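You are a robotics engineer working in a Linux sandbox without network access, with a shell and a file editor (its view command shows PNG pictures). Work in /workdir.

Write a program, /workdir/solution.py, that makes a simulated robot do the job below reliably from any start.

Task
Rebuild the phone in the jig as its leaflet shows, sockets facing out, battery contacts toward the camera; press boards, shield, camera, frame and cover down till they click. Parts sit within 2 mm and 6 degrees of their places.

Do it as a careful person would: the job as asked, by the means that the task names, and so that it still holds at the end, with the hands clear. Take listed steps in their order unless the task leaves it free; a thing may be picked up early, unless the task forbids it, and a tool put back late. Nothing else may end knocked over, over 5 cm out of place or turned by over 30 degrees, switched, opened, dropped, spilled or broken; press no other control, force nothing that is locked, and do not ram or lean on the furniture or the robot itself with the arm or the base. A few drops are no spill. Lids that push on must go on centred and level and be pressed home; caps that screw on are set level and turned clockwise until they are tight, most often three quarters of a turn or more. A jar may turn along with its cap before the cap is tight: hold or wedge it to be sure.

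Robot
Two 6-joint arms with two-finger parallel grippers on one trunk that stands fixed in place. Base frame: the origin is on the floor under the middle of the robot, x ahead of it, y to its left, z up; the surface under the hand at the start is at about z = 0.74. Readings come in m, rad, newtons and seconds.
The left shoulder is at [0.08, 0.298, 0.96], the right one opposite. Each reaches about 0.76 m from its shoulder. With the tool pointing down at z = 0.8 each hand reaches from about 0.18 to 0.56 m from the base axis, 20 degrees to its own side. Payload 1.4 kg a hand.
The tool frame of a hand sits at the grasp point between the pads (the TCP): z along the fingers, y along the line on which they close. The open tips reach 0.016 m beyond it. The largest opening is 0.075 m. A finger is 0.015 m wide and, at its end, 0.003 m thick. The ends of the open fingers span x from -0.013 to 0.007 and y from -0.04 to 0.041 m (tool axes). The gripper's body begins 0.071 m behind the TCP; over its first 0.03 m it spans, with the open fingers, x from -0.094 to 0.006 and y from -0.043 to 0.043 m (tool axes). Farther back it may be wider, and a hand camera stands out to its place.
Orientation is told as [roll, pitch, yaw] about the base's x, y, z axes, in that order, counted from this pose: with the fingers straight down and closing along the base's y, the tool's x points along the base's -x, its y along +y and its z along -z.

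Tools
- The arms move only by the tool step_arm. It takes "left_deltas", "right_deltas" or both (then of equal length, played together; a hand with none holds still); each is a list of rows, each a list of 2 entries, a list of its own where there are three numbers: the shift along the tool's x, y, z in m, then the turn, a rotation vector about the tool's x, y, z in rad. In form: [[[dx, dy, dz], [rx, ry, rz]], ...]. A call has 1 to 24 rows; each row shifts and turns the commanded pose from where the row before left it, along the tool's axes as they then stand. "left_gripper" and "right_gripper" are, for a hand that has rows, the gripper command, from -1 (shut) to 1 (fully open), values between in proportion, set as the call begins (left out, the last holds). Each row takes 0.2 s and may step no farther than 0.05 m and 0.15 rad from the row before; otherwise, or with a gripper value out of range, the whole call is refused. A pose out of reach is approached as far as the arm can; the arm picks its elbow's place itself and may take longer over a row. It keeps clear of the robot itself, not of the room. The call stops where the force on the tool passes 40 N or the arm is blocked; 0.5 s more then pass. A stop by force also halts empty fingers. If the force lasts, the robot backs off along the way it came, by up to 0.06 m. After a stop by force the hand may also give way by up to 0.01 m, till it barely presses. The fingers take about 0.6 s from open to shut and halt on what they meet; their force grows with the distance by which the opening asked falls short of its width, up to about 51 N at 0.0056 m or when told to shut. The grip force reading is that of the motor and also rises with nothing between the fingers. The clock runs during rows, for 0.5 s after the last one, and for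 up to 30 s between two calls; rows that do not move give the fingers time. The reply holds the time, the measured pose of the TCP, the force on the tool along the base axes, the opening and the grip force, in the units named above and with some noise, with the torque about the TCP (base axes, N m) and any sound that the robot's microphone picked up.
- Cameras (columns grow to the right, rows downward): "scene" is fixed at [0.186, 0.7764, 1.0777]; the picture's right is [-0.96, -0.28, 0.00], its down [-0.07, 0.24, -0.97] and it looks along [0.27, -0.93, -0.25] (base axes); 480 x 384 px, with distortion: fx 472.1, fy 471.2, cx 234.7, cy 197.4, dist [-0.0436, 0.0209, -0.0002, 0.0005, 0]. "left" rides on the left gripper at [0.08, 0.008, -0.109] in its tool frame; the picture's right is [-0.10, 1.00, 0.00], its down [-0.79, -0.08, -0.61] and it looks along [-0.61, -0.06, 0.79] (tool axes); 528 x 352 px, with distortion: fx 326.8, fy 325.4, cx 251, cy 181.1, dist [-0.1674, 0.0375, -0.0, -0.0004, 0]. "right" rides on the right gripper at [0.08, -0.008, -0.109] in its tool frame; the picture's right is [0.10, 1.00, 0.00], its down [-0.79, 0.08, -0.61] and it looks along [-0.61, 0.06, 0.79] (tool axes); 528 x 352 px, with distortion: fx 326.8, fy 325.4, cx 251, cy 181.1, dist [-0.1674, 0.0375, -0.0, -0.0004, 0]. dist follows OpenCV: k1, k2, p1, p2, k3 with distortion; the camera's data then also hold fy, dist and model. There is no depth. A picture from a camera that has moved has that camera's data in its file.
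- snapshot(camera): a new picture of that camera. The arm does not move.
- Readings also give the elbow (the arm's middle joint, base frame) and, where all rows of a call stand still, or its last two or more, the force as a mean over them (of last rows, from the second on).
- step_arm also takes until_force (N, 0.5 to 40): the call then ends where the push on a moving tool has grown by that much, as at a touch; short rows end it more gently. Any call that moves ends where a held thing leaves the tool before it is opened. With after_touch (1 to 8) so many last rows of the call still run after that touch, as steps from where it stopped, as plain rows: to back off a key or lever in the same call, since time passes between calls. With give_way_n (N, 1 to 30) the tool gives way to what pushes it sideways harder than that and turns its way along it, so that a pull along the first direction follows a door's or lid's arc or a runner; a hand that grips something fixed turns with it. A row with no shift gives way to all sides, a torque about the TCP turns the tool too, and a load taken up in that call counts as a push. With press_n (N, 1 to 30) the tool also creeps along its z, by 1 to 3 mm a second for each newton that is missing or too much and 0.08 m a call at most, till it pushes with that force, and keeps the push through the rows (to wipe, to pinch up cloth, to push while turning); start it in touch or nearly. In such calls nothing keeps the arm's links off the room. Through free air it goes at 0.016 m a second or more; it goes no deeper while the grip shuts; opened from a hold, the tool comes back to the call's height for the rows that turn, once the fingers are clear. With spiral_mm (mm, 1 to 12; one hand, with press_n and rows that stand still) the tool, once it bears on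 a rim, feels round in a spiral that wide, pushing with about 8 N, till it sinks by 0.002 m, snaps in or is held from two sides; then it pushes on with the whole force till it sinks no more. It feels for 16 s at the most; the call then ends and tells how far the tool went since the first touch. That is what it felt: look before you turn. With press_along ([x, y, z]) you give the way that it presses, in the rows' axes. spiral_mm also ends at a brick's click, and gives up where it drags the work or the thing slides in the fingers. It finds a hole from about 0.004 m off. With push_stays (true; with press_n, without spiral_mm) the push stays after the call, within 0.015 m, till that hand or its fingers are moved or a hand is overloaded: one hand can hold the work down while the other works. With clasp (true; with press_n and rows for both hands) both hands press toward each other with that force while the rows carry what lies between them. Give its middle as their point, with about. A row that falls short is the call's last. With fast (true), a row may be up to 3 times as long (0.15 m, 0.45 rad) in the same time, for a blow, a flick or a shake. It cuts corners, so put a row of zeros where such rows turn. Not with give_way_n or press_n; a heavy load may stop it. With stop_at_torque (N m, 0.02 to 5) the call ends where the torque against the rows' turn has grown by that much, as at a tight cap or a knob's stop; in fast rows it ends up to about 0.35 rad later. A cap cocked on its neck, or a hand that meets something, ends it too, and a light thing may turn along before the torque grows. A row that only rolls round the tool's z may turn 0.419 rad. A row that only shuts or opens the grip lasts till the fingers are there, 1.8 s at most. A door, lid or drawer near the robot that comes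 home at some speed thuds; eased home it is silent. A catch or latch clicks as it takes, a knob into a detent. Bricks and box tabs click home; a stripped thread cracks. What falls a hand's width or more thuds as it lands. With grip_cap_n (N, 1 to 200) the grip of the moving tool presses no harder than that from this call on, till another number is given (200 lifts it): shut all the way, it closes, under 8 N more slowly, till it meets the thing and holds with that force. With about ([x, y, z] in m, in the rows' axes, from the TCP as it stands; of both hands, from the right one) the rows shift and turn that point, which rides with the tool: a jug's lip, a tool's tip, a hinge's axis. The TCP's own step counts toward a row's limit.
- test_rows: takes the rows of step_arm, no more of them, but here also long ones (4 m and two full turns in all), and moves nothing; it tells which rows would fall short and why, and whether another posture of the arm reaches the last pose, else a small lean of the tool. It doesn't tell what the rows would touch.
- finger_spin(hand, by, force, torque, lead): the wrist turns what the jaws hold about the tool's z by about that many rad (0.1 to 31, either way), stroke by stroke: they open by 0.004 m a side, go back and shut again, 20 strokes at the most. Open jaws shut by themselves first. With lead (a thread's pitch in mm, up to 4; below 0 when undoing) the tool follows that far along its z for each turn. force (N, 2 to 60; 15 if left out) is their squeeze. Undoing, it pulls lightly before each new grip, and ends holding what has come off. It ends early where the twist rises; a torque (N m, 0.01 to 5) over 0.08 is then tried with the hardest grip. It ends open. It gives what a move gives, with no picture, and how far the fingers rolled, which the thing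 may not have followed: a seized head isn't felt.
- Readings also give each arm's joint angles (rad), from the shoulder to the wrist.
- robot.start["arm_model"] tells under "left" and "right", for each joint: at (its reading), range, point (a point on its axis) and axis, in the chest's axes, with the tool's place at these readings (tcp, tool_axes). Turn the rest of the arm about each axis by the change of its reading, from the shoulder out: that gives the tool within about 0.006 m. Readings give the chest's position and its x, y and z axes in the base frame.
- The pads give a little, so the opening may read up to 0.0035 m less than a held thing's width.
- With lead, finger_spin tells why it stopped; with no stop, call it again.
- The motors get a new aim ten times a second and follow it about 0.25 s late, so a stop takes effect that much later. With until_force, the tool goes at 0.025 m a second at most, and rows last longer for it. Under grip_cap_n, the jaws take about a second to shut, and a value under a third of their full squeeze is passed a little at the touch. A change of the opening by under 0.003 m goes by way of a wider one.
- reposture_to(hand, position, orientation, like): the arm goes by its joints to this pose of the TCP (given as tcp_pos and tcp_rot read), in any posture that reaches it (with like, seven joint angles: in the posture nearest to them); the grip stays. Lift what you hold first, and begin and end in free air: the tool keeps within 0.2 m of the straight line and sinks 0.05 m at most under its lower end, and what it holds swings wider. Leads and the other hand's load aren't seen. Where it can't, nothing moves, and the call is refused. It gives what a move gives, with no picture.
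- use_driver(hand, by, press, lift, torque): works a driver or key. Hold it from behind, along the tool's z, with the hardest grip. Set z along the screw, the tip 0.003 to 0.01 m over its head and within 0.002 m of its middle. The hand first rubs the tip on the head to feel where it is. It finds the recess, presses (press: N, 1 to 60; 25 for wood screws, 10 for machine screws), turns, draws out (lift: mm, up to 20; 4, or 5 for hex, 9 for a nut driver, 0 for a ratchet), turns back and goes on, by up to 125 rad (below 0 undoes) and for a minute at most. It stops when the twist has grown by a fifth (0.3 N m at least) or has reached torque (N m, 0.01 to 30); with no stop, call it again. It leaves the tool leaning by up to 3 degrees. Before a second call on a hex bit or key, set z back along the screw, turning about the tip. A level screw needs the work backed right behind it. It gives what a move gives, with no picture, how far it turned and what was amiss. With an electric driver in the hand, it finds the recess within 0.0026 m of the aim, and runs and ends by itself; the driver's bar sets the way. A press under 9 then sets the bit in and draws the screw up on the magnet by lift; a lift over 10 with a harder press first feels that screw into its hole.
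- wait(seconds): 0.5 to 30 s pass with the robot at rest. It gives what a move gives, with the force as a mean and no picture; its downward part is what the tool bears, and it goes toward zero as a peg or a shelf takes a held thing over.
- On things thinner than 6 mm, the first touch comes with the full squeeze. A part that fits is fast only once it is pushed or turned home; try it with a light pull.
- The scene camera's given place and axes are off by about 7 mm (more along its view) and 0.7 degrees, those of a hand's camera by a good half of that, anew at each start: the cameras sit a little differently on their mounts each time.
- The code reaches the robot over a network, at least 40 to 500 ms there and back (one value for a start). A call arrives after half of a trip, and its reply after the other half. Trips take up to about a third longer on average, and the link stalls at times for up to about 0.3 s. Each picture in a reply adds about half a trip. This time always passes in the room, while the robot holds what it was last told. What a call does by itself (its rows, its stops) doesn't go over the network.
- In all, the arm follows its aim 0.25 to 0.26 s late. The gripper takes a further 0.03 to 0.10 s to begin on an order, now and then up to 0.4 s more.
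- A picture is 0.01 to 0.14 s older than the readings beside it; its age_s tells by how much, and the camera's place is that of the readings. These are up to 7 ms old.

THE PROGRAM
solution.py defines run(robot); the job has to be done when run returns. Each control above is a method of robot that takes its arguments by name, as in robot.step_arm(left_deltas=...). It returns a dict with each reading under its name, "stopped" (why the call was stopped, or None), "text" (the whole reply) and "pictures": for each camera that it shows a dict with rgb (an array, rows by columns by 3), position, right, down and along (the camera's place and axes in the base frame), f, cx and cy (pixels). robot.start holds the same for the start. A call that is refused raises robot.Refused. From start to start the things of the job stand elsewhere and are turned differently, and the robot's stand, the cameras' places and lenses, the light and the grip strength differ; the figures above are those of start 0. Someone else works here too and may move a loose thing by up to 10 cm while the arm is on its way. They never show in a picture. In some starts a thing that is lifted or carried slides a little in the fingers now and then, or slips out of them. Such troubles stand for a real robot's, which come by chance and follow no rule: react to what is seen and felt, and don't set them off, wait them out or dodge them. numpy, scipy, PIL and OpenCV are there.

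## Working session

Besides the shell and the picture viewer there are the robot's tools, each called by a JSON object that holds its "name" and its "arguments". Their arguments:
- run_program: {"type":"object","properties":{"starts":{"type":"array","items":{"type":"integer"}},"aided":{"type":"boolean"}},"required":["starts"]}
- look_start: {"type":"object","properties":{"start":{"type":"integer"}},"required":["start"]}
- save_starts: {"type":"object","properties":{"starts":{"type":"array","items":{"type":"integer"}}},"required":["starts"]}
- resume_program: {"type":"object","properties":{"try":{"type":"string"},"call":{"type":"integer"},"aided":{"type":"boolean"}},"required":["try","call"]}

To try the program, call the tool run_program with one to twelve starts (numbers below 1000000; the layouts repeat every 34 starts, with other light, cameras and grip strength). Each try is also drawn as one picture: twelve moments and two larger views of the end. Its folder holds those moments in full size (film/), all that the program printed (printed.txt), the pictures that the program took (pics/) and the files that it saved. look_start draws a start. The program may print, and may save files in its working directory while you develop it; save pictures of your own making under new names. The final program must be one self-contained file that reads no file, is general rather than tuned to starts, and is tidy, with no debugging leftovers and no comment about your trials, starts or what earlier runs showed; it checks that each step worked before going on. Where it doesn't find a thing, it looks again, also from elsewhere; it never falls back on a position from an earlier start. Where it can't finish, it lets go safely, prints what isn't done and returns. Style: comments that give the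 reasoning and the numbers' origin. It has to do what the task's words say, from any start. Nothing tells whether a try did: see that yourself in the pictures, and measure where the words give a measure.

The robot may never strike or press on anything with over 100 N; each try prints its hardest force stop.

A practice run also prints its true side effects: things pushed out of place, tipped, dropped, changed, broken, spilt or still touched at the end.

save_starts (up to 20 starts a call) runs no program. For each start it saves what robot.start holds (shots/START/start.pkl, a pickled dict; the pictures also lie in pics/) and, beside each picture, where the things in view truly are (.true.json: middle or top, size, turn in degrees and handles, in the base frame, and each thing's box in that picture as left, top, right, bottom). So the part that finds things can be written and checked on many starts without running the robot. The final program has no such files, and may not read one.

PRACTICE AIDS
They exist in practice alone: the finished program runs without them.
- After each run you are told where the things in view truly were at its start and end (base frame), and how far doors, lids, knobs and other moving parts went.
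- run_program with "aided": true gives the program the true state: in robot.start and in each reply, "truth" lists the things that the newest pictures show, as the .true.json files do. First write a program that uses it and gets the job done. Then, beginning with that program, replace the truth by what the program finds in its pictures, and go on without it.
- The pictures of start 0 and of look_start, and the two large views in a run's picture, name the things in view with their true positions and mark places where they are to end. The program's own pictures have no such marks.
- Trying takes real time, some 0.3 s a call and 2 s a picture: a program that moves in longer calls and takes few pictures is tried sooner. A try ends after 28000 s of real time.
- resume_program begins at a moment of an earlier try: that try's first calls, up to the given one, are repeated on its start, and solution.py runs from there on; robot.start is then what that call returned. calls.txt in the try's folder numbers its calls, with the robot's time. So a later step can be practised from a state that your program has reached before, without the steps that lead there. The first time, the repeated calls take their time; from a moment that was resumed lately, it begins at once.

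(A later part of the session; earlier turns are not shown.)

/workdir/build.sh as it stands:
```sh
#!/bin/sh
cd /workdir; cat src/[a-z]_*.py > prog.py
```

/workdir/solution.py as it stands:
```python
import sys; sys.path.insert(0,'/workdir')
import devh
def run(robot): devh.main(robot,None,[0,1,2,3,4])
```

```bash
cd /workdir; cat src/d_arm.py; cat devh.py; cat mk.sh sh.sh sum.sh
```

```text
# ---------------------------------------------------------------------------------------------
# Moving. "Tool" is the TCP as it is read, "hand" is where the fingers truly are.

TABLE = 740.0
CRUISE = 825.0          # height of the TCP between places: 45 mm under the tips is left above the finished phone
UP = np.array([0, 0, 1.0])
DOWN = np.diag([-1.0, 1.0, -1.0])
# Between the tips' corners on the camera's side, the lowest ones when tilted. They touch 1.4 mm beyond their visible end.
TIP = np.array([6.5, 0.0, 17.4])


class Trouble(Exception):
    """A step did not work; it may work from a new look."""


def tool_axes(heading, tilt):
    """Fingers that close level and lean from straight down toward that heading (degrees)."""
    return turn([0, 0, np.radians(heading)]) @ turn([0, -np.radians(tilt), 0]) @ DOWN


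def line(start, end, step=40.0):
    """Poses from start to end, within the 50 mm and 0.15 rad that a row may take."""
    twist = twist_between(start, end)
    count = int(max(1, np.ceil(np.linalg.norm(twist[:3]) / step), np.ceil(np.linalg.norm(twist[3:]) / 0.13)))
    return [moved(start, twist * (i + 1) / count) for i in range(count)]


class Linkage:
    """An arm's joints, as robot.start tells them."""

    def __init__(self, start, side):
        model = start["arm_model"][side]
        chest = pose(1000 * np.array(start["chest position"]), np.array(start["chest axes"]).T)
        self.used = [i for i, (low, high) in enumerate(model["range"]) if high > low]
        self.rest, self.range = np.array(model["at"])[self.used], np.array(model["range"])[self.used]
        self.range[2, 0] = 0.3      # the arm is straight at about 0.25 rad; below that the elbow would bend the other way
        self.points = apply(chest, 1000 * np.array(model["point"])[self.used])
        axes = np.array(model["axis"])[self.used] @ chest[:3, :3].T
        self.axes = axes / np.linalg.norm(axes, axis=1, keepdims=True)
        self.tool = chest @ pose(1000 * np.array(model["tcp"]), Rotation.from_matrix(np.array(model["tool_axes"]).T).as_matrix())

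    def forward(self, joints):
        """The tool's pose, and its twist for each joint's turn."""
        chain, points, axes = np.eye(4), [], []
        for point, axis, angle in zip(self.points, self.axes, joints - self.rest):
            points.append(apply(chain, point))
            axes.append(chain[:3, :3] @ axis)
            rotation = turn(axis * angle)
            chain = chain @ pose(point - rotation @ point, rotation)
        tool = chain @ self.tool
        return tool, np.vstack([np.cross(axes, tool[:3, 3] - np.array(points)).T, np.transpose(axes)])

    def solve(self, tool, joints=None):
        """The joints that come nearest to that pose, and by how much they miss it (mm, with 200 mm to a rad)."""
        joints, weights = self.rest if joints is None else joints, np.repeat([1, 200], 3)
        for _ in range(40):
            reached, jacobian = self.forward(joints)
            miss, jacobian = weights * twist_between(reached, tool), weights[:, None] * jacobian
            if np.linalg.norm(miss) < 0.05:
                break
            # Damped by the miss itself, so that a pose out of reach does no harm.
            step = np.linalg.solve(jacobian.T @ jacobian + (10 + miss @ miss) * np.eye(6), jacobian.T @ miss)
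            joints = np.clip(joints + step, *self.range.T)
        return joints, np.linalg.norm(miss)

    def reaches(self, tool):
        """With room for the command to lead the tool. With its elbow bent by under 0.6 rad the arm does not keep still."""
        joints, miss = self.solve(tool)
        return miss < 0.3 and joints[2] > 0.6 and (np.abs(joints[:, None] - self.range) > 0.06).all()


class ReadingError:
    """The twist about the TCP that takes the camera from where it is read to where it is.

    It is a Gaussian process over the pictures so far. Its parts: offsets of the joints (the stated
    2 to 6 degrees), the camera's mount, a sag that changes smoothly with posture, a drift from
    picture to picture, the links' bending while the hand pushes (0.4 mm a newton), and the error in
    the first fix of the site that is looked at.
    """

    JOINTS, MOUNT, SITE = 0.028, spread(4, 0.4), spread((12, 12, 0.3), (0.05, 0.05, 2))
    SAG, NEAR_SAG, DRIFT, BENDING = spread(2.5, 0.4), spread(0.5, 0.1), spread(0.4, 0.06), spread(0.8, 0.2)

    def __init__(self, linkage, mount):
        self.linkage, self.mount = linkage, mount
        self.samples, self.errors, self.noises = [], [], []
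        self.inverse_kernel, self.kernel = np.zeros((0, 0)), np.zeros((0, 0))

    def sample(self, joints, site, age, pushing):
        tool, jacobian = self.linkage.forward(joints)
        pivot = pose(-tool[:3, 3])
        return dict(joints=joints, time=len(self.samples) - 1 + age, fix=site.fix, pushing=pushing,
                    arm=np.hstack([self.JOINTS * jacobian, adjoint(pivot @ tool @ self.mount) @ np.sqrt(self.MOUNT)]),
                    site=adjoint(pivot @ site.base.pose) @ np.sqrt(self.SITE))

    def covariance(self, a, b):
        apart = np.sum((a["joints"] - b["joints"]) ** 2)
        return (a["arm"] @ b["arm"].T + (a["fix"] is b["fix"]) * a["site"] @ b["site"].T
                + self.SAG * np.exp(-apart / (2 * 0.7 ** 2)) + self.NEAR_SAG * np.exp(-apart / (2 * 0.15 ** 2))
                + self.DRIFT * 0.5 ** abs(a["time"] - b["time"])
                + self.BENDING * a["pushing"] * b["pushing"] * 0.8 ** abs(a["time"] - b["time"]))

    def with_samples(self, sample):
        return np.hstack([np.zeros((6, 0))] + [self.covariance(sample, other) for other in self.samples])

    def learn(self, joints, site, error, noise, pushing=False):
        sample = self.sample(joints, site, 1, pushing)
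        cross = self.with_samples(sample)
        self.kernel = np.block([[self.kernel, cross.T], [cross, self.covariance(sample, sample) + noise]])
        self.inverse_kernel = np.linalg.inv(self.kernel)
        self.samples.append(sample)
        self.errors.extend(error)

    def predict(self, joints, site, age=0, pushing=False):
        """The error and its spread; age counts the pictures since the last one."""
        sample = self.sample(joints, site, age, pushing)
        cross = self.with_samples(sample)
        gain = cross @ self.inverse_kernel
        return gain @ np.array(self.errors), self.covariance(sample, sample) - gain @ cross.T


class Arm:
    STIFFNESS = 1000 * np.array([80, 80, 80, 12, 10, 10])       # N mm a rad, from the force read at known leads
    PLAY = 0.0055       # rad by which the first joint's motor turns before the arm follows; no weight takes that up

    def __init__(self, robot, side, sounds):
        self.robot, self.side, self.sounds = robot, side, sounds
        self.linkage = Linkage(robot.start, side)
        self.slack, self.swing = 0.0, self.linkage.rest[0]
        self.read(robot.start)
        self.command, self.held, self.eased = self.tool, None, False
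        self.pushing, self.load = False, np.zeros(3)        # whether the tips may be in touch, and the push asked of them
        picture = Picture(robot.start["pictures"][side])
        self.mount = inverse(self.tool) @ picture.pose
        self.error = ReadingError(self.linkage, self.mount)

        # The fingers' place before the camera is found from their own edges, as that of a carried thing.
        self.fingers = Thing("fingers", fingers_shape(self.gap))
        self.fingers.pose, self.fingers.carried = inverse(self.mount) @ pose([0, 0, -2]), True
        self.fingers.spread = spread((4, 3, 5), 0.4)
        view = best_view(picture, picture.pose, self.tool[:3, 3], spread(0, 0), [self.fingers], good=0.7)
        self.fingers.pose, self.fingers.spread = view.pose_of(self.fingers), view.spread_of(self.fingers)

    def read(self, reply):
        side = self.side
        axes = Rotation.from_euler("xyz", reply[side + "_tcp_rot"]).as_matrix() @ DOWN
        tool = pose(1000 * np.array(reply[side + "_tcp_pos"]), axes)
        # The joints' own readings are rounded to 0.5 mm at the tips; the tool's is finer.
        self.joints = self.linkage.solve(tool, np.array(reply[side + "_joint angles"])[self.linkage.used])[0]
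        self.slack = np.clip(self.slack + self.swing - self.joints[0], -self.PLAY / 2, self.PLAY / 2)
        self.swing = self.joints[0]
        self.reading, self.tool = tool, moved(tool, self.slack * self.linkage.forward(self.joints)[1][:, 0])
        self.gap, self.force = 1000 * reply[side + "_finger_gap"], np.array(reply[side + "_force"])
        for heard in re.findall("heard: (.*)", reply.get("text", "")):
            self.sounds.extend(re.findall("[a-z]+", heard))

    def picture(self):
        """A picture is up to 0.14 s older than its readings, so it is taken anew if the arm was not at rest."""
        for _ in range(3):
            picture = Picture(self.robot.snapshot(camera=self.side)["pictures"][self.side])
            if np.linalg.norm((inverse(self.reading) @ picture.pose @ inverse(self.mount))[:3, 3]) < 1.3:
                break
            self.move([self.command] * 2)
        # Shut on nothing, the pads give way by about 1 mm each while the gap reads 0.
        self.fingers.reshape(fingers_shape(self.gap if self.gap > 0.2 else -2))
        return picture

    def camera(self, site, age=0):
        """Where the camera truly is, and the spread of that about the TCP."""
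        error, error_spread = self.error.predict(self.joints, site, age, self.pushing)
        return moved(self.tool, error) @ self.mount, error_spread

    def hand(self, site):
        return self.camera(site)[0] @ self.fingers.pose

    def tool_for(self, hand, site):
        """The reading at which the hand will truly have that pose."""
        true_tool = tool = hand @ inverse(self.mount @ self.fingers.pose)
        joints = None
        for _ in range(3):
            joints = self.linkage.solve(tool, joints)[0]
            tool = moved(true_tool, -self.error.predict(joints, site)[0])
        return tool

    def command_turned(self, change):
        joints = self.linkage.solve(self.command, self.joints)[0]
        return self.linkage.forward(joints + change)[0] @ inverse(self.linkage.forward(joints)[0]) @ self.command

    def move(self, poses, gap=None, **options):
        """Commands those poses in turn. After a stop the command is the reading."""
        if gap is not None:
            options[self.side + "_gripper"] = float(np.clip(gap / 37.5 - 1, -1, 1))
        if gap is not None and self.eased:
            options["grip_cap_n"], self.eased = 200, False
        for first in range(0, len(poses), 24):
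            rows, before = [], self.command
            for target in poses[first:first + 24]:
                twist, self.command = to_twist(inverse(self.command) @ target), target
                rows.append([(twist[:3] / 1000).tolist(), twist[3:].tolist()])
            try:
                reply = self.robot.step_arm(**{self.side + "_deltas": rows}, **options)
            except self.robot.Refused as refusal:
                self.command = before
                raise Trouble(refusal) from None
            self.read(reply)
            if reply["stopped"]:
                self.command, self.pushing, self.load = self.tool, False, np.zeros(3)
                raise Trouble(reply["stopped"])

    def grip(self, gap):
        self.move([self.command] * 2, gap)

    def loosen(self):
        """Opens just enough: by under 3 mm the jaws would go by way of a wider opening, for which there is no room."""
        self.grip(self.gap + (3.5 if self.gap < 30 else 7))

    def ease(self, force):
        """Squeezes with no more than that (N) till the fingers are moved."""
        self.move([self.command], grip_cap_n=force)
        self.eased = True

    def travel(self, tool, gap=None):
        """Straight up to the cruising height, then by the joints to a place at or above it."""
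        start = raised(self.command, max(0, CRUISE - self.command[2, 3]))
        tool = raised(tool, max(0, CRUISE - tool[2, 3]))
        first, last = self.linkage.solve(start, self.joints)[0], self.linkage.solve(tool)[0]
        poses = line(self.command, start, 15)
        count = int(np.ceil(np.abs(last - first).max() / 0.085))
        for share in np.linspace(0, 1, count + 1)[1:]:
            between = self.linkage.forward(first + share * (last - first))[0]
            poses += line(poses[-1], raised(between, max(0, CRUISE - between[2, 3])), 45)
        self.move(poses + poses[-1:] * 2, gap)      # a stretched arm takes about 0.4 s longer to come to rest

    def shift(self, tool, step=8):
        """Moves the command by what the reading lacks of that pose, so that the sag stays allowed for."""
        self.move(line(self.command, moved(self.command, twist_between(self.tool, tool)), step))

    def step(self, miss, frame, window):
        """Adds most of a missing twist (mm and degrees, in that frame) to the command.

        The joints stick and then jump by 1 to 3 mm at the tips, so they are turned as little as will
        do. The window tells how much each entry of the twist matters.
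        """
        slopes = adjoint(inverse(frame) @ pose(self.tool[:3, 3])) @ self.linkage.forward(self.joints)[1]
        slopes *= (DEGREES / window)[:, None]
        change = np.linalg.solve(slopes.T @ slopes + np.diag(0.03 * (slopes ** 2).sum(0)), slopes.T @ (miss / window))
        self.move(line(self.command, self.command_turned(0.8 * change), 5))

    def creep(self, tool, frame, window):
        """Steps toward a reading till it is missed by less than the window, or till something is heard."""
        heard = len(self.sounds)
        for _ in range(10):
            miss = DEGREES * to_twist(inverse(frame) @ tool @ inverse(self.tool) @ frame)
            if (np.abs(miss) < window).all() or len(self.sounds) > heard:
                return
            self.step(miss, frame, np.array(window))

    def bear(self, force):
        """Has the fingertips push with that much more force (N) than before the first call.

        Merely lowering the command would bend the soft wrist and let the tips slide off. So each
        joint's command leads by its share of the torque, divided by its stiffness.
        """
        tool, jacobian = self.linkage.forward(self.joints)
        change, self.load, self.pushing = force - self.load, np.array(force, float), True
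        torque = jacobian.T @ np.r_[change, np.cross(tool[:3, :3] @ TIP, change)]
        target = self.command_turned(torque / self.STIFFNESS)
        self.move(line(self.command, target, 6) + [target])

    def relax(self):
        """Takes back the push that was asked. The force that is read is no guide for that, being mostly friction."""
        if self.load.any():
            self.bear(np.zeros(3))
        self.pushing = False

    def lift(self):
        """Rises from among the parts.

        The shoulder sticks for some 0.03 rad, in which the other joints would swing the tips by 15 mm.
        So it alone turns, till the tips are above the parts.
        """
        self.relax()
        clear = self.tool[2, 3] + 7
        for change in (0.03, 0.015, 0.015, 0.015):
            if self.tool[2, 3] < clear:
                self.move([self.command_turned([0, -change, 0, 0, 0, 0])])
        self.move(line(self.command, raised(self.command, 20), 10))
"""development harness"""
import sys,time,pickle,os,traceback; sys.path.insert(0,'/workdir')
os.environ['OMP_NUM_THREADS']='1'
import numpy as np, cv2
import prog as S
from prog import *
np.set_printoptions(precision=2,suppress=True,linewidth=200)
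MAXTIME=760; MAXFAIL=6; MAXSEARCH=2
SKIP=('stopped in','stops so far','t:','left_','right_','chest','left joints','right joints')
NAMES={'logic board':'teal logic board','shield':'silver shield cover','camera':'square camera module','buzzer':'round gold buzzer motor','earphone socket':'blue earphone socket','speaker':'black ringer speaker','port board':'green port board','frame':'white middle frame','battery':'slim black battery','cover':'red back cover'}
def tr(R,part):
    t=R.truth.get(NAMES[part.name]); c=R.truth.get('stripped grey chassis')
    if t and c:
        d=1000*(np.array(t['centre'])-c['centre']); print(f"   TRUTH[{t['n']}]",part.name,'xy',np.round([-d[1]-part.seat[0,3],d[0]-part.seat[1,3]],1),'yaw',t['yaw']-c['yaw'],'tilt',t['tilt'],t['foot_top_z'],'chassis',c['centre'],c['yaw'])
class Rob:
    def __init__(s,robot,start=None,n=0): s.robot=robot; s.start=start or robot.start; s.Refused=robot.Refused; s.n=n; s.truth={}; s.t=0; s.t0=time.time()
    def __getstate__(s): return {}
    def __getattr__(s,name):
        if name.startswith('__'): raise AttributeError(name)
        def f(**kw):
            if time.time()-s.t0>MAXTIME: raise RuntimeError('out of real time')
            r=getattr(s.robot,name)(**kw); s.n+=1; s.t=r.get('t',s.t)
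            for t in r.get('truth',[]) or []: s.truth[t['name']]=dict(t,n=s.n)
            if name=='snapshot':
                if 'heard' in r.get('text',''): print(f'   [{s.n}] snapshot',re.findall('heard.*',r['text']))
            else:
                ex=[l[:110] for l in r['text'].split('\n') if l.strip() and not l.startswith(SKIP)]
                if ex or r.get('stopped'): print(f'   [{s.n}] t={s.t}',r.get("stopped") or '',ex)
            return r
        return f
def gam(im,g=0.65): return (255*(np.clip(im,0,255)/255)**g).astype(np.uint8)[...,::-1].copy()
def zoom(view,centre=None,half=(70,50),scale=4,mode='pd'):
    P=view.picture
    if centre is None:
        f=[at for t,at in view.placed if t.name=='fingers'][0]; centre=apply(f,TIP+[0,0,3])
    elif isinstance(centre,str): centre=[at for t,at in view.placed if t.name.startswith(centre)][0][:3,3]
    c=P.project(np.array(centre,float)); hx,hy=half
    X,Y=np.meshgrid(np.arange(hx,-hx,-1/scale),np.arange(hy,-hy,-1/scale)); uv=np.stack([X,Y],-1)+c
    im=gam(P.sample(uv)); out=[]
    if 'p' in mode: out.append(im.copy())
    if 'd' in mode:
        E=Edges(P,view.placed,len(view.traced),3); d=im.copy()
        w,pl=agreement(E.place,E.worth,np.zeros(len(E.place)),1.0) if len(E.place) else ([],[])
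        for u,ww,wt in zip(E.uv,w,E.weight):
            a=(np.array(half)-(u-c))*scale
            cv2.circle(d,tuple((a*16).astype(int)),18,(0,255,0) if ww>0.2*wt else (0,0,255),-1,cv2.LINE_AA,4)
        out.append(d)
    if 'r' in mode: out.append(gam(cv2.GaussianBlur(cast(uv/P.f,view.placed)[1][...,:3].astype(np.float32),(0,0),0.5*scale)))
    return np.hstack(out)
def tw(T): return (to_twist(T)*DEGREES).round(1)
def instrument(R):
    os.makedirs('z',exist_ok=True)
    look0=S.Bench.look; sight0=S.Bench.sight; cr0=S.Arm.creep
    def look(self,arm,site,*a,**k):
        cam,sp=arm.camera(site,1); t0=time.process_time(); v=look0(self,arm,site,*a,**k); t0=time.process_time()-t0
        d=twist_between(cam@inverse(arm.mount),v.camera@inverse(arm.mount))*DEGREES
        lag=np.linalg.norm((inverse(arm.reading)@v.picture.pose@inverse(arm.mount))[:3,3])
        print(f' look[{R.n}] {arm.side[0]} {t0:.1f}s lag{lag:.1f} q{v.support(*[t for t in v.traced if not t.carried]):.2f} d',d.round(1),' '.join(f'{t.name[:3]}{v.support(t):.2f}' for t,n in zip(v.traced,v.sought) if n>3))
        w=copy.copy(v); w.picture=copy.copy(v.picture); w.picture.rgb=v.picture.rgb.astype(np.uint8)
        pickle.dump(w,open(f'z/{R.n:03d}.pkl','wb'))
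        return v
    def sight(self,arm,site,*a,**k):
        ok=sight0(self,arm,site,*a,**k); print(f' sight[{R.n}]',arm.side,site.base.name,ok,(site.base.pose[:3,3].round(),round(float(yaw_of(site.base.pose)),1)) if ok else ''); return ok
    def creep(self,tool,frame,*a,**k):
        tr=[]; mv=self.move
        m=lambda: -to_twist(inverse(frame)@tool@inverse(self.tool)@frame)
        tr.append(m())
        def move(*aa,**kk): mv(*aa,**kk); tr.append(m())
        self.move=move
        try: cr0(self,tool,frame,*a,**k)
        finally: del self.move
        print(f'  creep[{R.n}]',' '.join('(%.1f %.1f %.1f)'%tuple(x[:3]) for x in tr),'rot',(57.3*m()[3:]).round(1))
    lift0=S.Arm.lift; relax0=S.Arm.relax
    def traced(f,tag):
        def g(self):
            tr=[]; had='move' in self.__dict__; mv=self.move; t0=apply(self.tool,TIP); F0=self.force[2]
            def move(*aa,**kk): mv(*aa,**kk); tr.append('(%.1f %.1f %.1f|%.1f)'%(*(apply(self.tool,TIP)-t0),self.force[2]))
            self.move=move
            try: f(self)
            finally:
                if had: self.move=mv
                else: del self.move
            if tr: print(f'  {tag}[{R.n}] F{F0}',' '.join(tr))
        return g
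    S.Arm.lift=traced(lift0,'lift'); S.Arm.relax=traced(relax0,'relax')
    S.Arm.creep=creep; S.Bench.look=look; S.Bench.sight=sight
    steer0=Job.steer
    def steer(J,arm,p,goal,*a,**k):
        tr=[]; mv=arm.move
        m=lambda: '(%.1f %.1f %.1f|%.1f %.1f %.1f)'%(*(-J.miss(p,np.eye(4))[:3]),*(arm.force@J.chassis.pose[:3,:3]))
        tr.append(m())
        def move(*aa,**kk): mv(*aa,**kk); tr.append(m())
        arm.move=move
        try: steer0(J,arm,p,goal,*a,**k)
        finally:
            del arm.move
            print(f'  steer[{R.n}]',' '.join(tr))
    Job.steer=steer
    weigh0=Bench.weigh
    def weigh(b,p,*a):
        r=weigh0(b,p,*a); print('  weigh %.1f'%r[0],tw(inverse(p.seat)@r[1])); return r
    Bench.weigh=weigh
    def wrap(name,after=None,before=None,cls=Job):
        f=getattr(cls,name)
        def g(self,*a,**k):
            if before: before(self,*a,**k)
            r=f(self,*a,**k)
            if after: after(self,*a,**k)
            return r
        setattr(cls,name,g)
    def st(tag):
        def f(J,arm,*a):
            p=arm.held
            ex=f'{np.round(a[0],1)} {a[1]}' if tag=='.push' else ''
            if p: print(f'{tag}[{R.n}]',ex,'edge',(-J.miss(p,np.eye(4))).round(1),'F',arm.force,'tips',J.tips_on(p).round(1),round(arm.gap,1))
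            elif tag=='.push': print(f'.push[{R.n}]',ex,arm.force)
        return f
    wrap('look_in',st('.look')); wrap('push',st('.push')); wrap('hover',st('hover')); wrap('rub_in',st('rubbed')); wrap('hook_on',st('hooked'))
    wrap('pick',lambda J,g: print(f'picked[{R.n}] tip',(J.tips_on(g.part)-[*g.tip[:2],0]).round(1),'rot',tw(inverse(g.part.pose)@g.arm.fingers.pose@inverse(g.hand))[3:],round(g.arm.gap,1)),
         lambda J,g: print(f'pick[{R.n}]',g.part.name,g.arm.side,g.heading,round(180-lean_of(g.hand))))
    wrap('inspect',lambda J,arm,p: (print(f'INSPECT[{R.n}]',p.name,tw(J.offset(p)),'sd',(np.sqrt(np.diag(p.spread))*DEGREES).round(1),J.clicked(p),J.popped),tr(R,p),tr(R,J.buzzer) if p.name!='buzzer' and J.buzzer in J.bench.built else 0))
    wrap('tamp',lambda J,arm,p,u: print(f'TAMPED[{R.n}]'),lambda J,arm,p,u: (print(f'TAMP[{R.n}]'),tr(R,u)))
    wrap('insert',None,lambda J,p: checkpoint(R,J,f'{R.n}'))
    wrap('install',None,lambda J,p: (print('=====',p.name),checkpoint(R,J,f'{R.n}')))
    fails=[0]
    def cnt(J,p):
        fails[0]+=1
        if fails[0]>MAXFAIL: raise RuntimeError('too many recoveries')
    wrap('recover',None,cnt)
    wrap('recover',None,lambda J,p: (print(f'RECOVER[{R.n}]',J.grasp and J.grasp.arm.gap),tr(R,p)))
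    gain0=View.gain
    def gain(v,t):
        g=gain0(v,t); print(f' gain {t.name[:4]} {g:.2f}'); return g
    View.gain=gain
    wrap('nudge',None,lambda J,p: print(f'NUDGE[{R.n}]'))
    wrap('touch',None,lambda J,p,*a: print(f'TOUCH[{R.n}]',p.name))
    wrap('set_down',None,lambda J,*a: print(f'SETDOWN[{R.n}]'))
    def cnt2(b,p):
        cnt2.n=getattr(cnt2,'n',0)+1
        if cnt2.n>MAXSEARCH: raise RuntimeError('too many searches')
    wrap('search',None,cnt2,Bench)
    wrap('search',lambda b,p,*a: (print(f'FOUND[{R.n}]',tw(p.pose)),tr(R,p)),lambda b,p,*a: print(f'SEARCH[{R.n}]'),Bench)
def loadview(f):
    v=pickle.load(open(f,'rb')); v.picture.rgb=v.picture.rgb.astype(np.float32); return v
def checkpoint(R,obj,tag):
    pickle.dump((R.n,R.start,obj),open(f'ck_{tag}.pkl','wb')); print(f'.ck {tag} t={R.t} real={time.time()-R.t0:.0f}')
def restore(robot,f):
    n,start,J=pickle.load(open(f,'rb')); R=Rob(robot,start,n)
    for a in J.bench.arms: a.robot=R; a.linkage.range[2,0]=0.3; a.__dict__.setdefault('eased',False); a.__dict__.setdefault('reading',a.tool); a.__dict__.setdefault('pushing',False)
    J.__dict__.setdefault('unseen',0)
    Q={q.name:q for q in make_parts()}
    for p in J.bench.parts:
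        q=Q[p.name]
        p.__dict__.setdefault('alike',q.alike); p.__dict__.setdefault('mistaken',[]); p.__dict__.setdefault('former',None); p.__dict__.setdefault('misses',0); p.__dict__.setdefault('sprung',False); p.lid,p.press=q.lid,q.press; p.seat,p.rim,p.round,p.tips,p.stacked=q.seat,q.rim,q.round,q.tips,q.stacked
    return R,J
def main(robot,ck=None,which=range(10)):
    if ck: R,J=restore(robot,ck); instrument(R)
    else: R=Rob(robot); instrument(R); J=Job(R)
    Job.missing=lambda J: [J.bench.parts[i] for i in which if J.bench.parts[i] not in J.bench.built]
    try:
        if not ck: J.bench.survey()
        for _ in range(20):
            m=[J.bench.parts[i] for i in which if J.bench.parts[i] not in J.bench.built]
            if m: J.install(m[0])
        if len(which)==10: J.withdraw()
    except Exception: traceback.print_exc(file=sys.stdout)
    print('POPPED',J.popped,'missing',[p.name for p in J.missing()])
    print(f'END calls {R.n} real {time.time()-R.t0:.0f}'); print('\n'*3000)
#!/bin/sh
cd /workdir; ./build.sh; python3 -c "import devh" && printf "import sys; sys.path.insert(0,'/workdir')\nimport devh\ndef run(robot): devh.main(robot,$1)\n" > solution.py; date
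#!/bin/sh
grep -v '^$\|^ look\|^  creep\|^  steer\|^  lift\|^  relax\|^  weigh\|^\.\|^ sight\|^ gain\|stops so far: [0-9]*.\]$' /workdir/runs/$1*/printed.txt -h | cut -c1-170
#!/bin/sh
for d in /workdir/runs/$1*; do echo "## $(basename $d)"; grep -v '^$\|^ look\|^  creep\|^  steer\|^  lift\|^  relax\|^  weigh\|^\.\|^ sight\|^ gain\|stops so far: [0-9]*.\]$\|TRUTH\|^hover\|^rubbed\|^hooked\|^picked\|^=====\|^TOUCH\|^TAMPED\|^INSPECT' $d/printed.txt | sed "s/ *\[\([0-9]*\)\] t=[0-9.]* *\['heard: \(.*\)'\]/\2[\1]/; s/^The \([a-z]*\).* has clicked in./OK:\1;/; s/^The \([a-z]*\).* \([0-9.]*\) mm and \([0-9.]*\) degrees off its place./OK:\1 \2,\3;/; s/ left 0 / l/; s/ right 0 / r/; s/ board//; s/ socket//" | cut -c1-110 | tr '\n' ' '; echo; done
```

```bash
cd /workdir; ./build.sh; cp prog.py solution.py; ./sh.sh 077_start218 | head -90
```

```text
===== logic board
pick[6] logic board left 0 50
picked[23] tip [ 0.1 -1.6  1.1] rot [-0.7 -0.2  0.3] 14.9
hover[38]  edge [-0.1  0.3  1.4 -0.7  0.7  0.3] F [ 3.1 -1.8 -0.8] tips [13.  13.2  1. ] 14.9
   [40] t=63.3  ['heard: snap']
rubbed[40]  edge [ 0.3  0.5 -0.6 -0.6  0.5  0.3] F [ 0.9 -0.9  2.2] tips [13.  13.2  1. ] 14.9
INSPECT[48] logic board [ 0.  -0.   0.  -0.8 -0.3 -0. ] sd [0.2 0.2 0.1 0.2 0.2 0.3] True 0
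   TRUTH[48] logic board xy [-0.   0.2] yaw 0.0 tilt 0 [0.768, 0.772] chassis [0.573, -0.052, 0.767] -90.0
The logic board has clicked in.
===== shield
pick[48] shield left 0 45
picked[69] tip [2.5 0.5 0.7] rot [-0.5 -1.  -0.8] 19.5
hover[82]  edge [-0.2  0.3  3.5 -0.2 -0.5  0.2] F [ 0.8 -1.1  0.3] tips [ 2.6 -1.1  0.5] 19.5
INSPECT[92] shield [ 3.   0.1  1.3  0.2  2.  -2.1] sd [0.2 0.2 0.1 0.4 0.5 0.7] False 0
   TRUTH[92] shield xy [3.  0.4] yaw -2.0 tilt 2 [0.771, 0.774] chassis [0.573, -0.052, 0.767] -90.0
pick[92] shield right 0 40
the fingers do not come to rest at the shield
RECOVER[189] 24.1
   TRUTH[189] shield xy [ 3.  -0.6] yaw -2.0 tilt 5 [0.77, 0.774] chassis [0.573, -0.052, 0.767] -90.0
pick[194] shield right 0 40
   [278] t=283.3 stopped in row 1 (right hand): the arm was blocked (hand on something outside); the commanded pose is now the measured one []
stopped in row 1 (right hand): the arm was blocked (hand on something outside); the commanded pose is now the measured one
RECOVER[278] 24.1
   TRUTH[278] shield xy [5.  0.4] yaw -1.0 tilt 5 [0.77, 0.774] chassis [0.573, -0.052, 0.767] -90.0
pick[282] shield right 0 40
   [358] t=349.1 stopped in row 1 (right hand): the arm was blocked (hand on something outside); the commanded pose is now the measured one []
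stopped in row 1 (right hand): the arm was blocked (hand on something outside); the commanded pose is now the measured one
RECOVER[358] 24.1
   TRUTH[358] shield xy [6.  0.4] yaw -1.0 tilt 5 [0.77, 0.774] chassis [0.573, -0.052, 0.767] -90.0
pick[362] shield right 0 40
   [421] t=401.7  ['heard: pop']
   [423] t=403.5  ['heard: snap']
no good hold of the shield
RECOVER[425] 23.8
   TRUTH[425] shield xy [-1.  -9.6] yaw -49.0 tilt 8 [0.769, 0.775] chassis [0.573, -0.052, 0.767] -90.0
The shield has popped out.
pick[430] shield right 0 45
the shield is not where it was
RECOVER[433] 24.1
   TRUTH[433] shield xy [  6.  -16.6] yaw -36.0 tilt 10 [0.767, 0.775] chassis [0.573, -0.052, 0.767] -90.0
SEARCH[433]
FOUND[441] [ 594.2  -44.2  770.1    9.5   -5.5 -125.3]
   TRUTH[441] shield xy [  6.  -16.6] yaw -36.0 tilt 10 [0.767, 0.775] chassis [0.573, -0.052, 0.767] -90.0
pick[441] shield left 0 45
picked[459] tip [0.  0.3 0.2] rot [-7.6 -6.9  0.4] 19.5
hover[538]  edge [-0.6 -0.3  2.5  1.  -0.8 -0.4] F [-6.2  3.6 -0.1] tips [-0.1 -0.2  0.2] 19.5
Traceback (most recent call last):
  File "/workdir/devh.py", line 164, in main
    if m: J.install(m[0])
          ~~~~~~~~~^^^^^^
  File "/workdir/devh.py", line 107, in g
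    r=f(self,*a,**k)
  File "/workdir/prog.py", line 1862, in install
    self.insert(part)
    ~~~~~~~~~~~^^^^^^
  File "/workdir/devh.py", line 107, in g
    r=f(self,*a,**k)
  File "/workdir/prog.py", line 1689, in insert
    self.let_go(part, self.jig)
    ~~~~~~~~~~~^^^^^^^^^^^^^^^^
  File "/workdir/prog.py", line 1471, in let_go
    arm.loosen()
    ~~~~~~~~~~^^
  File "/workdir/prog.py", line 875, in loosen
    self.grip(self.gap + (3.5 if self.gap < 30 else 7))
    ~~~~~~~~~^^^^^^^^^^^^^^^^^^^^^^^^^^^^^^^^^^^^^^^^^^
  File "/workdir/prog.py", line 871, in grip
    self.move([self.command] * 2, gap)
    ~~~~~~~~~^^^^^^^^^^^^^^^^^^^^^^^^^
  File "/workdir/prog.py", line 861, in move
    reply = self.robot.step_arm(**{self.side + "_deltas": rows}, **options)
  File "/workdir/devh.py", line 21, in f
    if time.time()-s.t0>MAXTIME: raise RuntimeError('out of real time')
                                 ^^^^^^^^^^^^^^^^^^^^^^^^^^^^^^^^^^^^^^
RuntimeError: out of real time
POPPED 0 missing ['shield', 'buzzer', 'camera', 'earphone socket']
END calls 539 real 760
```

```bash
cd /workdir; grep -v '^$' runs/077_start199/printed.txt | head -40 | cut -c1-200; cat src/c_vision.py | sed -n 150,300p
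```

```text
 sight[3] left jig True (array([578.,  44., 764.]), -84.3)
 sight[3] left white board True (array([528., 219., 740.]), -56.5)
 sight[3] left grey board True (array([ 603., -100.,  740.]), -68.5)
===== logic board
.ck 3 t=4.8 real=20
pick[3] logic board left 0 35
 look[5] l 0.4s lag1.0 q0.44 d [-7.8  4.3 -1.4  2.   0.7 -0. ] whi0.46 log0.42 shi0.45 fin0.86
 gain logi 0.30
  creep[7] (0.3 1.8 6.1) (-0.4 0.2 0.6) rot [-0.1  0.4  0.5]
 look[8] l 0.8s lag1.3 q0.41 d [-1.   1.8  1.  -0.2  0.4 -0.2] whi0.27 log0.34 shi0.48 cam0.60 ear0.78 fin0.87
 gain logi 0.25
  creep[18] (-2.6 -0.0 8.8) (-2.2 -1.2 2.1) (-0.1 1.1 2.0) (-0.1 1.0 1.4) (0.2 1.2 1.6) (0.2 2.0 1.2) (0.2 2.0 1.2) (0.4 2.0 0.9) (0.4 2.1 1.1) (0.4 1.9 1.0) (0.5 2.0 1.0) rot [ 0.2 -0.1 -0.1]
 look[19] l 0.8s lag1.1 q0.44 d [ 0.5 -0.3  0.9  0.   0.  -0. ] whi0.26 log0.42 shi0.46 cam0.61 ear0.65 fin0.81
 gain logi 0.31
  creep[23] (-5.8 -1.7 1.3) (-5.4 -2.0 0.9) (-4.4 -1.7 0.9) (-1.6 -0.8 1.1) (-0.9 -0.9 0.1) rot [ 0.8 -0.5 -0.2]
 look[24] l 0.6s lag1.2 q0.44 d [ 0.2  0.5  0.8  0.2 -0.  -0.1] whi0.27 log0.43 shi0.45 cam0.60 ear0.66 fin0.81
 gain logi 0.31
  creep[28] (-4.8 -0.4 0.5) (-3.6 -0.5 0.5) (-3.2 -0.4 0.2) (-2.7 -0.2 -0.1) (-0.7 -0.1 -0.5) rot [ 1.3 -0.7 -0.2]
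 look[29] l 0.4s lag0.9 q0.40 d [ 0.3  1.1  0.5  0.1 -0.  -0. ] whi0.25 log0.29 shi0.47 cam0.62 ear0.70 fin0.81
 look[30] l 0.5s lag0.9 q0.39 d [ 0.4  1.   0.6  0.1 -0.  -0. ] whi0.24 log0.28 shi0.46 cam0.60 ear0.68 fin0.81
 gain logi 0.27
 look[32] l 0.6s lag1.0 q0.37 d [ 0.3 -0.3 -0.1  0.1  0.  -0. ] whi0.19 log0.26 shi0.49 buz0.06 cam0.61 ear0.81 fin0.87
no good hold of the logic board
RECOVER[33] 19.8
   TRUTH[33] logic board xy [-214.1  -16.8] yaw 27.0 tilt 2 [0.753, 0.759] chassis [0.573, 0.048, 0.767] -90.0
  lift[38] F3.6 (1.0 -0.6 1.5|0.4) (1.1 -1.5 1.9|0.2) (1.3 -2.2 2.4|-0.6) (3.6 -5.5 9.8|-1.2) (0.3 -5.7 27.3|-2.6)
pick[38] logic board left 0 35
 look[44] l 0.5s lag1.3 q0.27 d [-0.4  0.3 -0.5 -0.1  0.   0. ] whi0.28 log0.22 shi0.43 fin0.84
 look[45] l 0.4s lag1.3 q0.28 d [-0.7  1.  -0.8 -0.   0.   0. ] whi0.29 log0.22 shi0.49 fin0.84
 sight[47] left white board True (array([528., 219., 740.]), -56.5)
the logic board is not where it was
RECOVER[47] 74.80000000000001
   TRUTH[47] logic board xy [-212.1  -15.8] yaw 27.0 tilt 17 [0.746, 0.765] chassis [0.573, 0.048, 0.767] -90.0
SEARCH[47]
 look[49] l 0.6s lag0.6 q0.64 d [-2.5  0.5 -1.   0.3  0.3  0.7] whi0.64 shi0.51 buz0.80 cam0.67 ear0.32 por0.59 spe0.87 fin0.85
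 gain logi 0.42
 gain logi 0.42
FOUND[49] [548.8 266.5 754.4   7.1  15.3 -60.3]
   TRUTH[49] logic board xy [-212.1  -15.8] yaw 27.0 tilt 17 [0.746, 0.765] chassis [0.573, 0.048, 0.767] -90.0
pick[49] logic board left 0 35
        """How far each point moves along its normal (px) for a twist of that frame."""
        depth = self.points[:, 2:]
        pull = picture.f * np.c_[self.normal / depth, -(self.normal * self.points[:, :2]).sum(1, keepdims=True) / depth ** 2]
        pull = pull @ frame[:3, :3]
        return np.c_[pull, np.cross(apply(inverse(frame), self.points), pull)]


def agreement(place, worth, shift, scale):
    """For points shifted so: the weight and the place of the peak that suits each best."""
    weights = worth / (1 + ((place - shift[:, None]) / scale) ** 2) ** 2
    best = weights.argmax(1), np.arange(len(place))
    return weights[best[::-1]], place[best[::-1]]


def refine(slopes, place, worth, centre, start, scales):
    """A robust fit of unknowns that are expected at centre, give or take 1. Gives them, their score, their precision."""
    unknowns = start
    for scale in scales:
        weights, places = agreement(place, worth, slopes @ unknowns, scale)
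        weighted = slopes.T * (weights / scale ** 2)
        precision = weighted @ slopes + np.eye(len(start))
        unknowns = np.linalg.solve(precision, weighted @ places + centre)
    score = agreement(place, worth, slopes @ unknowns, 1.5 * scales[-1])[0].sum() - 0.5 * np.sum((unknowns - centre) ** 2)
    return unknowns, score, precision


def explore(slopes, place, worth, centre):
    """The same where wrong edges may lie nearer than the right ones: refines the best of many random guesses."""
    guesses = centre + np.random.default_rng(0).standard_normal((1200, len(centre))) * np.linspace(0.3, 1.5, 1200)[:, None]
    some = slice(None, None, 1 + len(place) // 250)
    misses = place[some] - (guesses @ slopes[some].T)[..., None]
    scores = (worth[some] / (1 + misses ** 2 / 6) ** 2).max(2).sum(1) - 0.5 * ((guesses - centre) ** 2).sum(1)
    starts = [np.zeros(len(centre)), *guesses[np.argsort(-scores)[:10]]]
    return max((refine(slopes, place, worth, centre, start, (3, 2.2, 1.6, 1.2, 1, 0.8)) for start in starts), key=lambda fit: fit[1])[0]


class View:
    """The poses of a camera and of the traced things that explain a picture best. Other things only hide these."""

    def __init__(self, picture, camera, pivot, camera_spread, traced, others=(), guess=None):
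        self.picture, self.traced, self.others = picture, list(traced), list(others)
        self.first_camera, self.pivot, self.trusted = camera, pose(pivot), False
        self.first_poses = [thing.pose for thing in traced]
        # Six unknowns for the camera (about the pivot) and for each thing, in units of their spreads.
        self.roots = [root(camera_spread)] + [root(thing.spread) for thing in traced]
        self.unknowns = np.zeros((len(self.roots), 6)) if guess is None else guess
        self.update()
        for level, reach in ((picture.halved(), 11), (picture, 7), (picture, 3), (picture, 2.5)):
            self.fit(level, reach)

    def update(self):
        twists = [from_twist(factor @ unknowns) for factor, unknowns in zip(self.roots, self.unknowns)]
        self.camera = self.pivot @ twists[0] @ inverse(self.pivot) @ self.first_camera
        self.poses = [first @ twist for first, twist in zip(self.first_poses, twists[1:])]
        room = inverse(self.camera)
        poses = self.poses + [thing.pose for thing in self.others]
        self.placed = [(thing, at if thing.carried else room @ at) for thing, at in zip(self.traced + self.others, poses)]

    def fit(self, picture, reach):
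        edges = Edges(picture, self.placed, len(self.traced), reach)
        standing = ~np.array([thing.carried for thing in self.traced])[edges.owner]
        blocks = [-edges.slopes(picture, inverse(self.camera) @ self.pivot) * standing[:, None]]
        blocks += [edges.slopes(picture, at) * (edges.owner == index)[:, None]
                   for index, (_, at) in enumerate(self.placed[:len(self.traced)])]
        blocks = [block_slopes @ factor for block_slopes, factor in zip(blocks, self.roots)]

        # Whatever may be more than 1 px off is first sought by itself, the camera before the things.
        steps, shift = np.zeros_like(self.unknowns), np.zeros(len(edges.place))
        for index, slopes in enumerate(blocks if reach > 3 else []):
            rows = slopes.any(1)
            if rows.any() and np.sqrt((slopes[rows] ** 2).sum(1).mean()) > 1:
                steps[index] = explore(slopes[rows], edges.place[rows] - shift[rows, None], edges.worth[rows], -self.unknowns[index])
                shift += slopes @ steps[index]
        slopes = np.hstack(blocks)
        steps, _, precision = refine(slopes, edges.place, edges.worth, -self.unknowns.ravel(), steps.ravel(),
                                              (1.5, 1.2, 1, 0.8, 0.7, 0.7))
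        self.unknowns = self.unknowns + steps.reshape(-1, 6)
        factors = block_diag(*self.roots)
        self.covariance = factors @ np.linalg.solve(precision, factors.T)
        self.found = np.bincount(edges.owner, agreement(edges.place, edges.worth, slopes @ steps, 1.0)[0], len(self.traced))
        self.sought = np.bincount(edges.owner, edges.weight, len(self.traced))
        # A third of the edges finds a peak by chance, so a fit gains nothing by bringing more of them into view.
        self.merits = np.r_[0, self.found - 0.3 * self.sought] - 0.5 * np.sum(self.unknowns ** 2, axis=1)
        self.merit = self.merits.sum()
        self.update()

    def support(self, *things):
        """The share of those things' edges that the picture bears out."""
        which = [self.traced.index(thing) for thing in things]
        return self.found[which].sum() / (self.sought[which].sum() + 1)

    def gain(self, thing):
        """How much better a drawing of it all correlates with the picture for having that thing in it.

        An empty pocket may bear out a part's edges, but not its colours. A part in the phone gains
        0.04 to 0.6, one that is missing 0.02 at most. Silver before the white board gains nothing.
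        """
        picture = self.picture
        uv = picture.project(apply(self.placed[self.traced.index(thing)][1], thing.corners))
        size = np.ptp(uv, axis=0).max()
        step, margin = max(0.7, size / 50), 4 + 0.15 * size
        grid = np.stack(np.meshgrid(*(np.arange(low - margin, high + margin, step) for low, high in zip(uv.min(0), uv.max(0)))), -1)
        inside = picture.inside(grid)
        if not inside.any():
            return 0

        def shades(rgb):
            rgb = np.sqrt(np.maximum(rgb[inside], 0))
            rgb = (rgb - rgb.mean(0)).ravel()
            return rgb / (np.linalg.norm(rgb) + 1e-3)

        def likeness(colours):
            return shades(cv2.GaussianBlur(colours, (0, 0), 1.1 / step)[..., :3]) @ shades(picture.sample(grid))

        _, colours, owner = cast(grid / picture.f, self.placed)
        # Shiny sides mirror what lies before them: mostly they look dark, but on the white board as light as the top.
        mirroring = np.where(((owner == self.traced.index(thing)) & (colours[..., 3] > 0))[..., None], thing.solids[0].top, colours)
        without = cast(grid / picture.f, [pair for pair in self.placed if pair[0] is not thing])[1]
        return max(likeness(colours), likeness(mirroring)) - likeness(without)

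    def spread_of(self, thing=None):
        first = 0 if thing is None else 6 * self.traced.index(thing) + 6
        return self.covariance[first:first + 6, first:first + 6]

    def pose_of(self, thing):
        return self.poses[self.traced.index(thing)]

    def merit_of(self, thing):
        return self.merits[1 + self.traced.index(thing)]

    def anew(self, thing, guess, guess_spread, restarts=0):
        """Fits one thing from another guess, with all else staying as it is here."""
        twins = [copy.copy(each) for each in self.traced]
        for twin, at in zip(twins, self.poses):
            twin.pose = at
        twin = twins.pop(self.traced.index(thing))
        twin.pose, twin.spread = guess, guess_spread
        return best_view(self.picture, self.camera, self.pivot[:3, 3], spread(0, 0), [twin], twins, 0.5, restarts)


def best_view(picture, camera, pivot, camera_spread, traced, others=(), good=0.6, restarts=6):
    """Edges are sought within 22 px only, so where the first fit is poor it is begun anew elsewhere."""
    best = View(picture, camera, pivot, camera_spread, traced, others)
    random = np.random.default_rng(0)
    for _ in range(restarts):
        if best.support(*traced) > good:
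            break
        guess = 1.3 * random.standard_normal(best.unknowns.shape)
        best = max(best, View(picture, camera, pivot, camera_spread, traced, others, guess), key=lambda view: view.merit)
    return best
```

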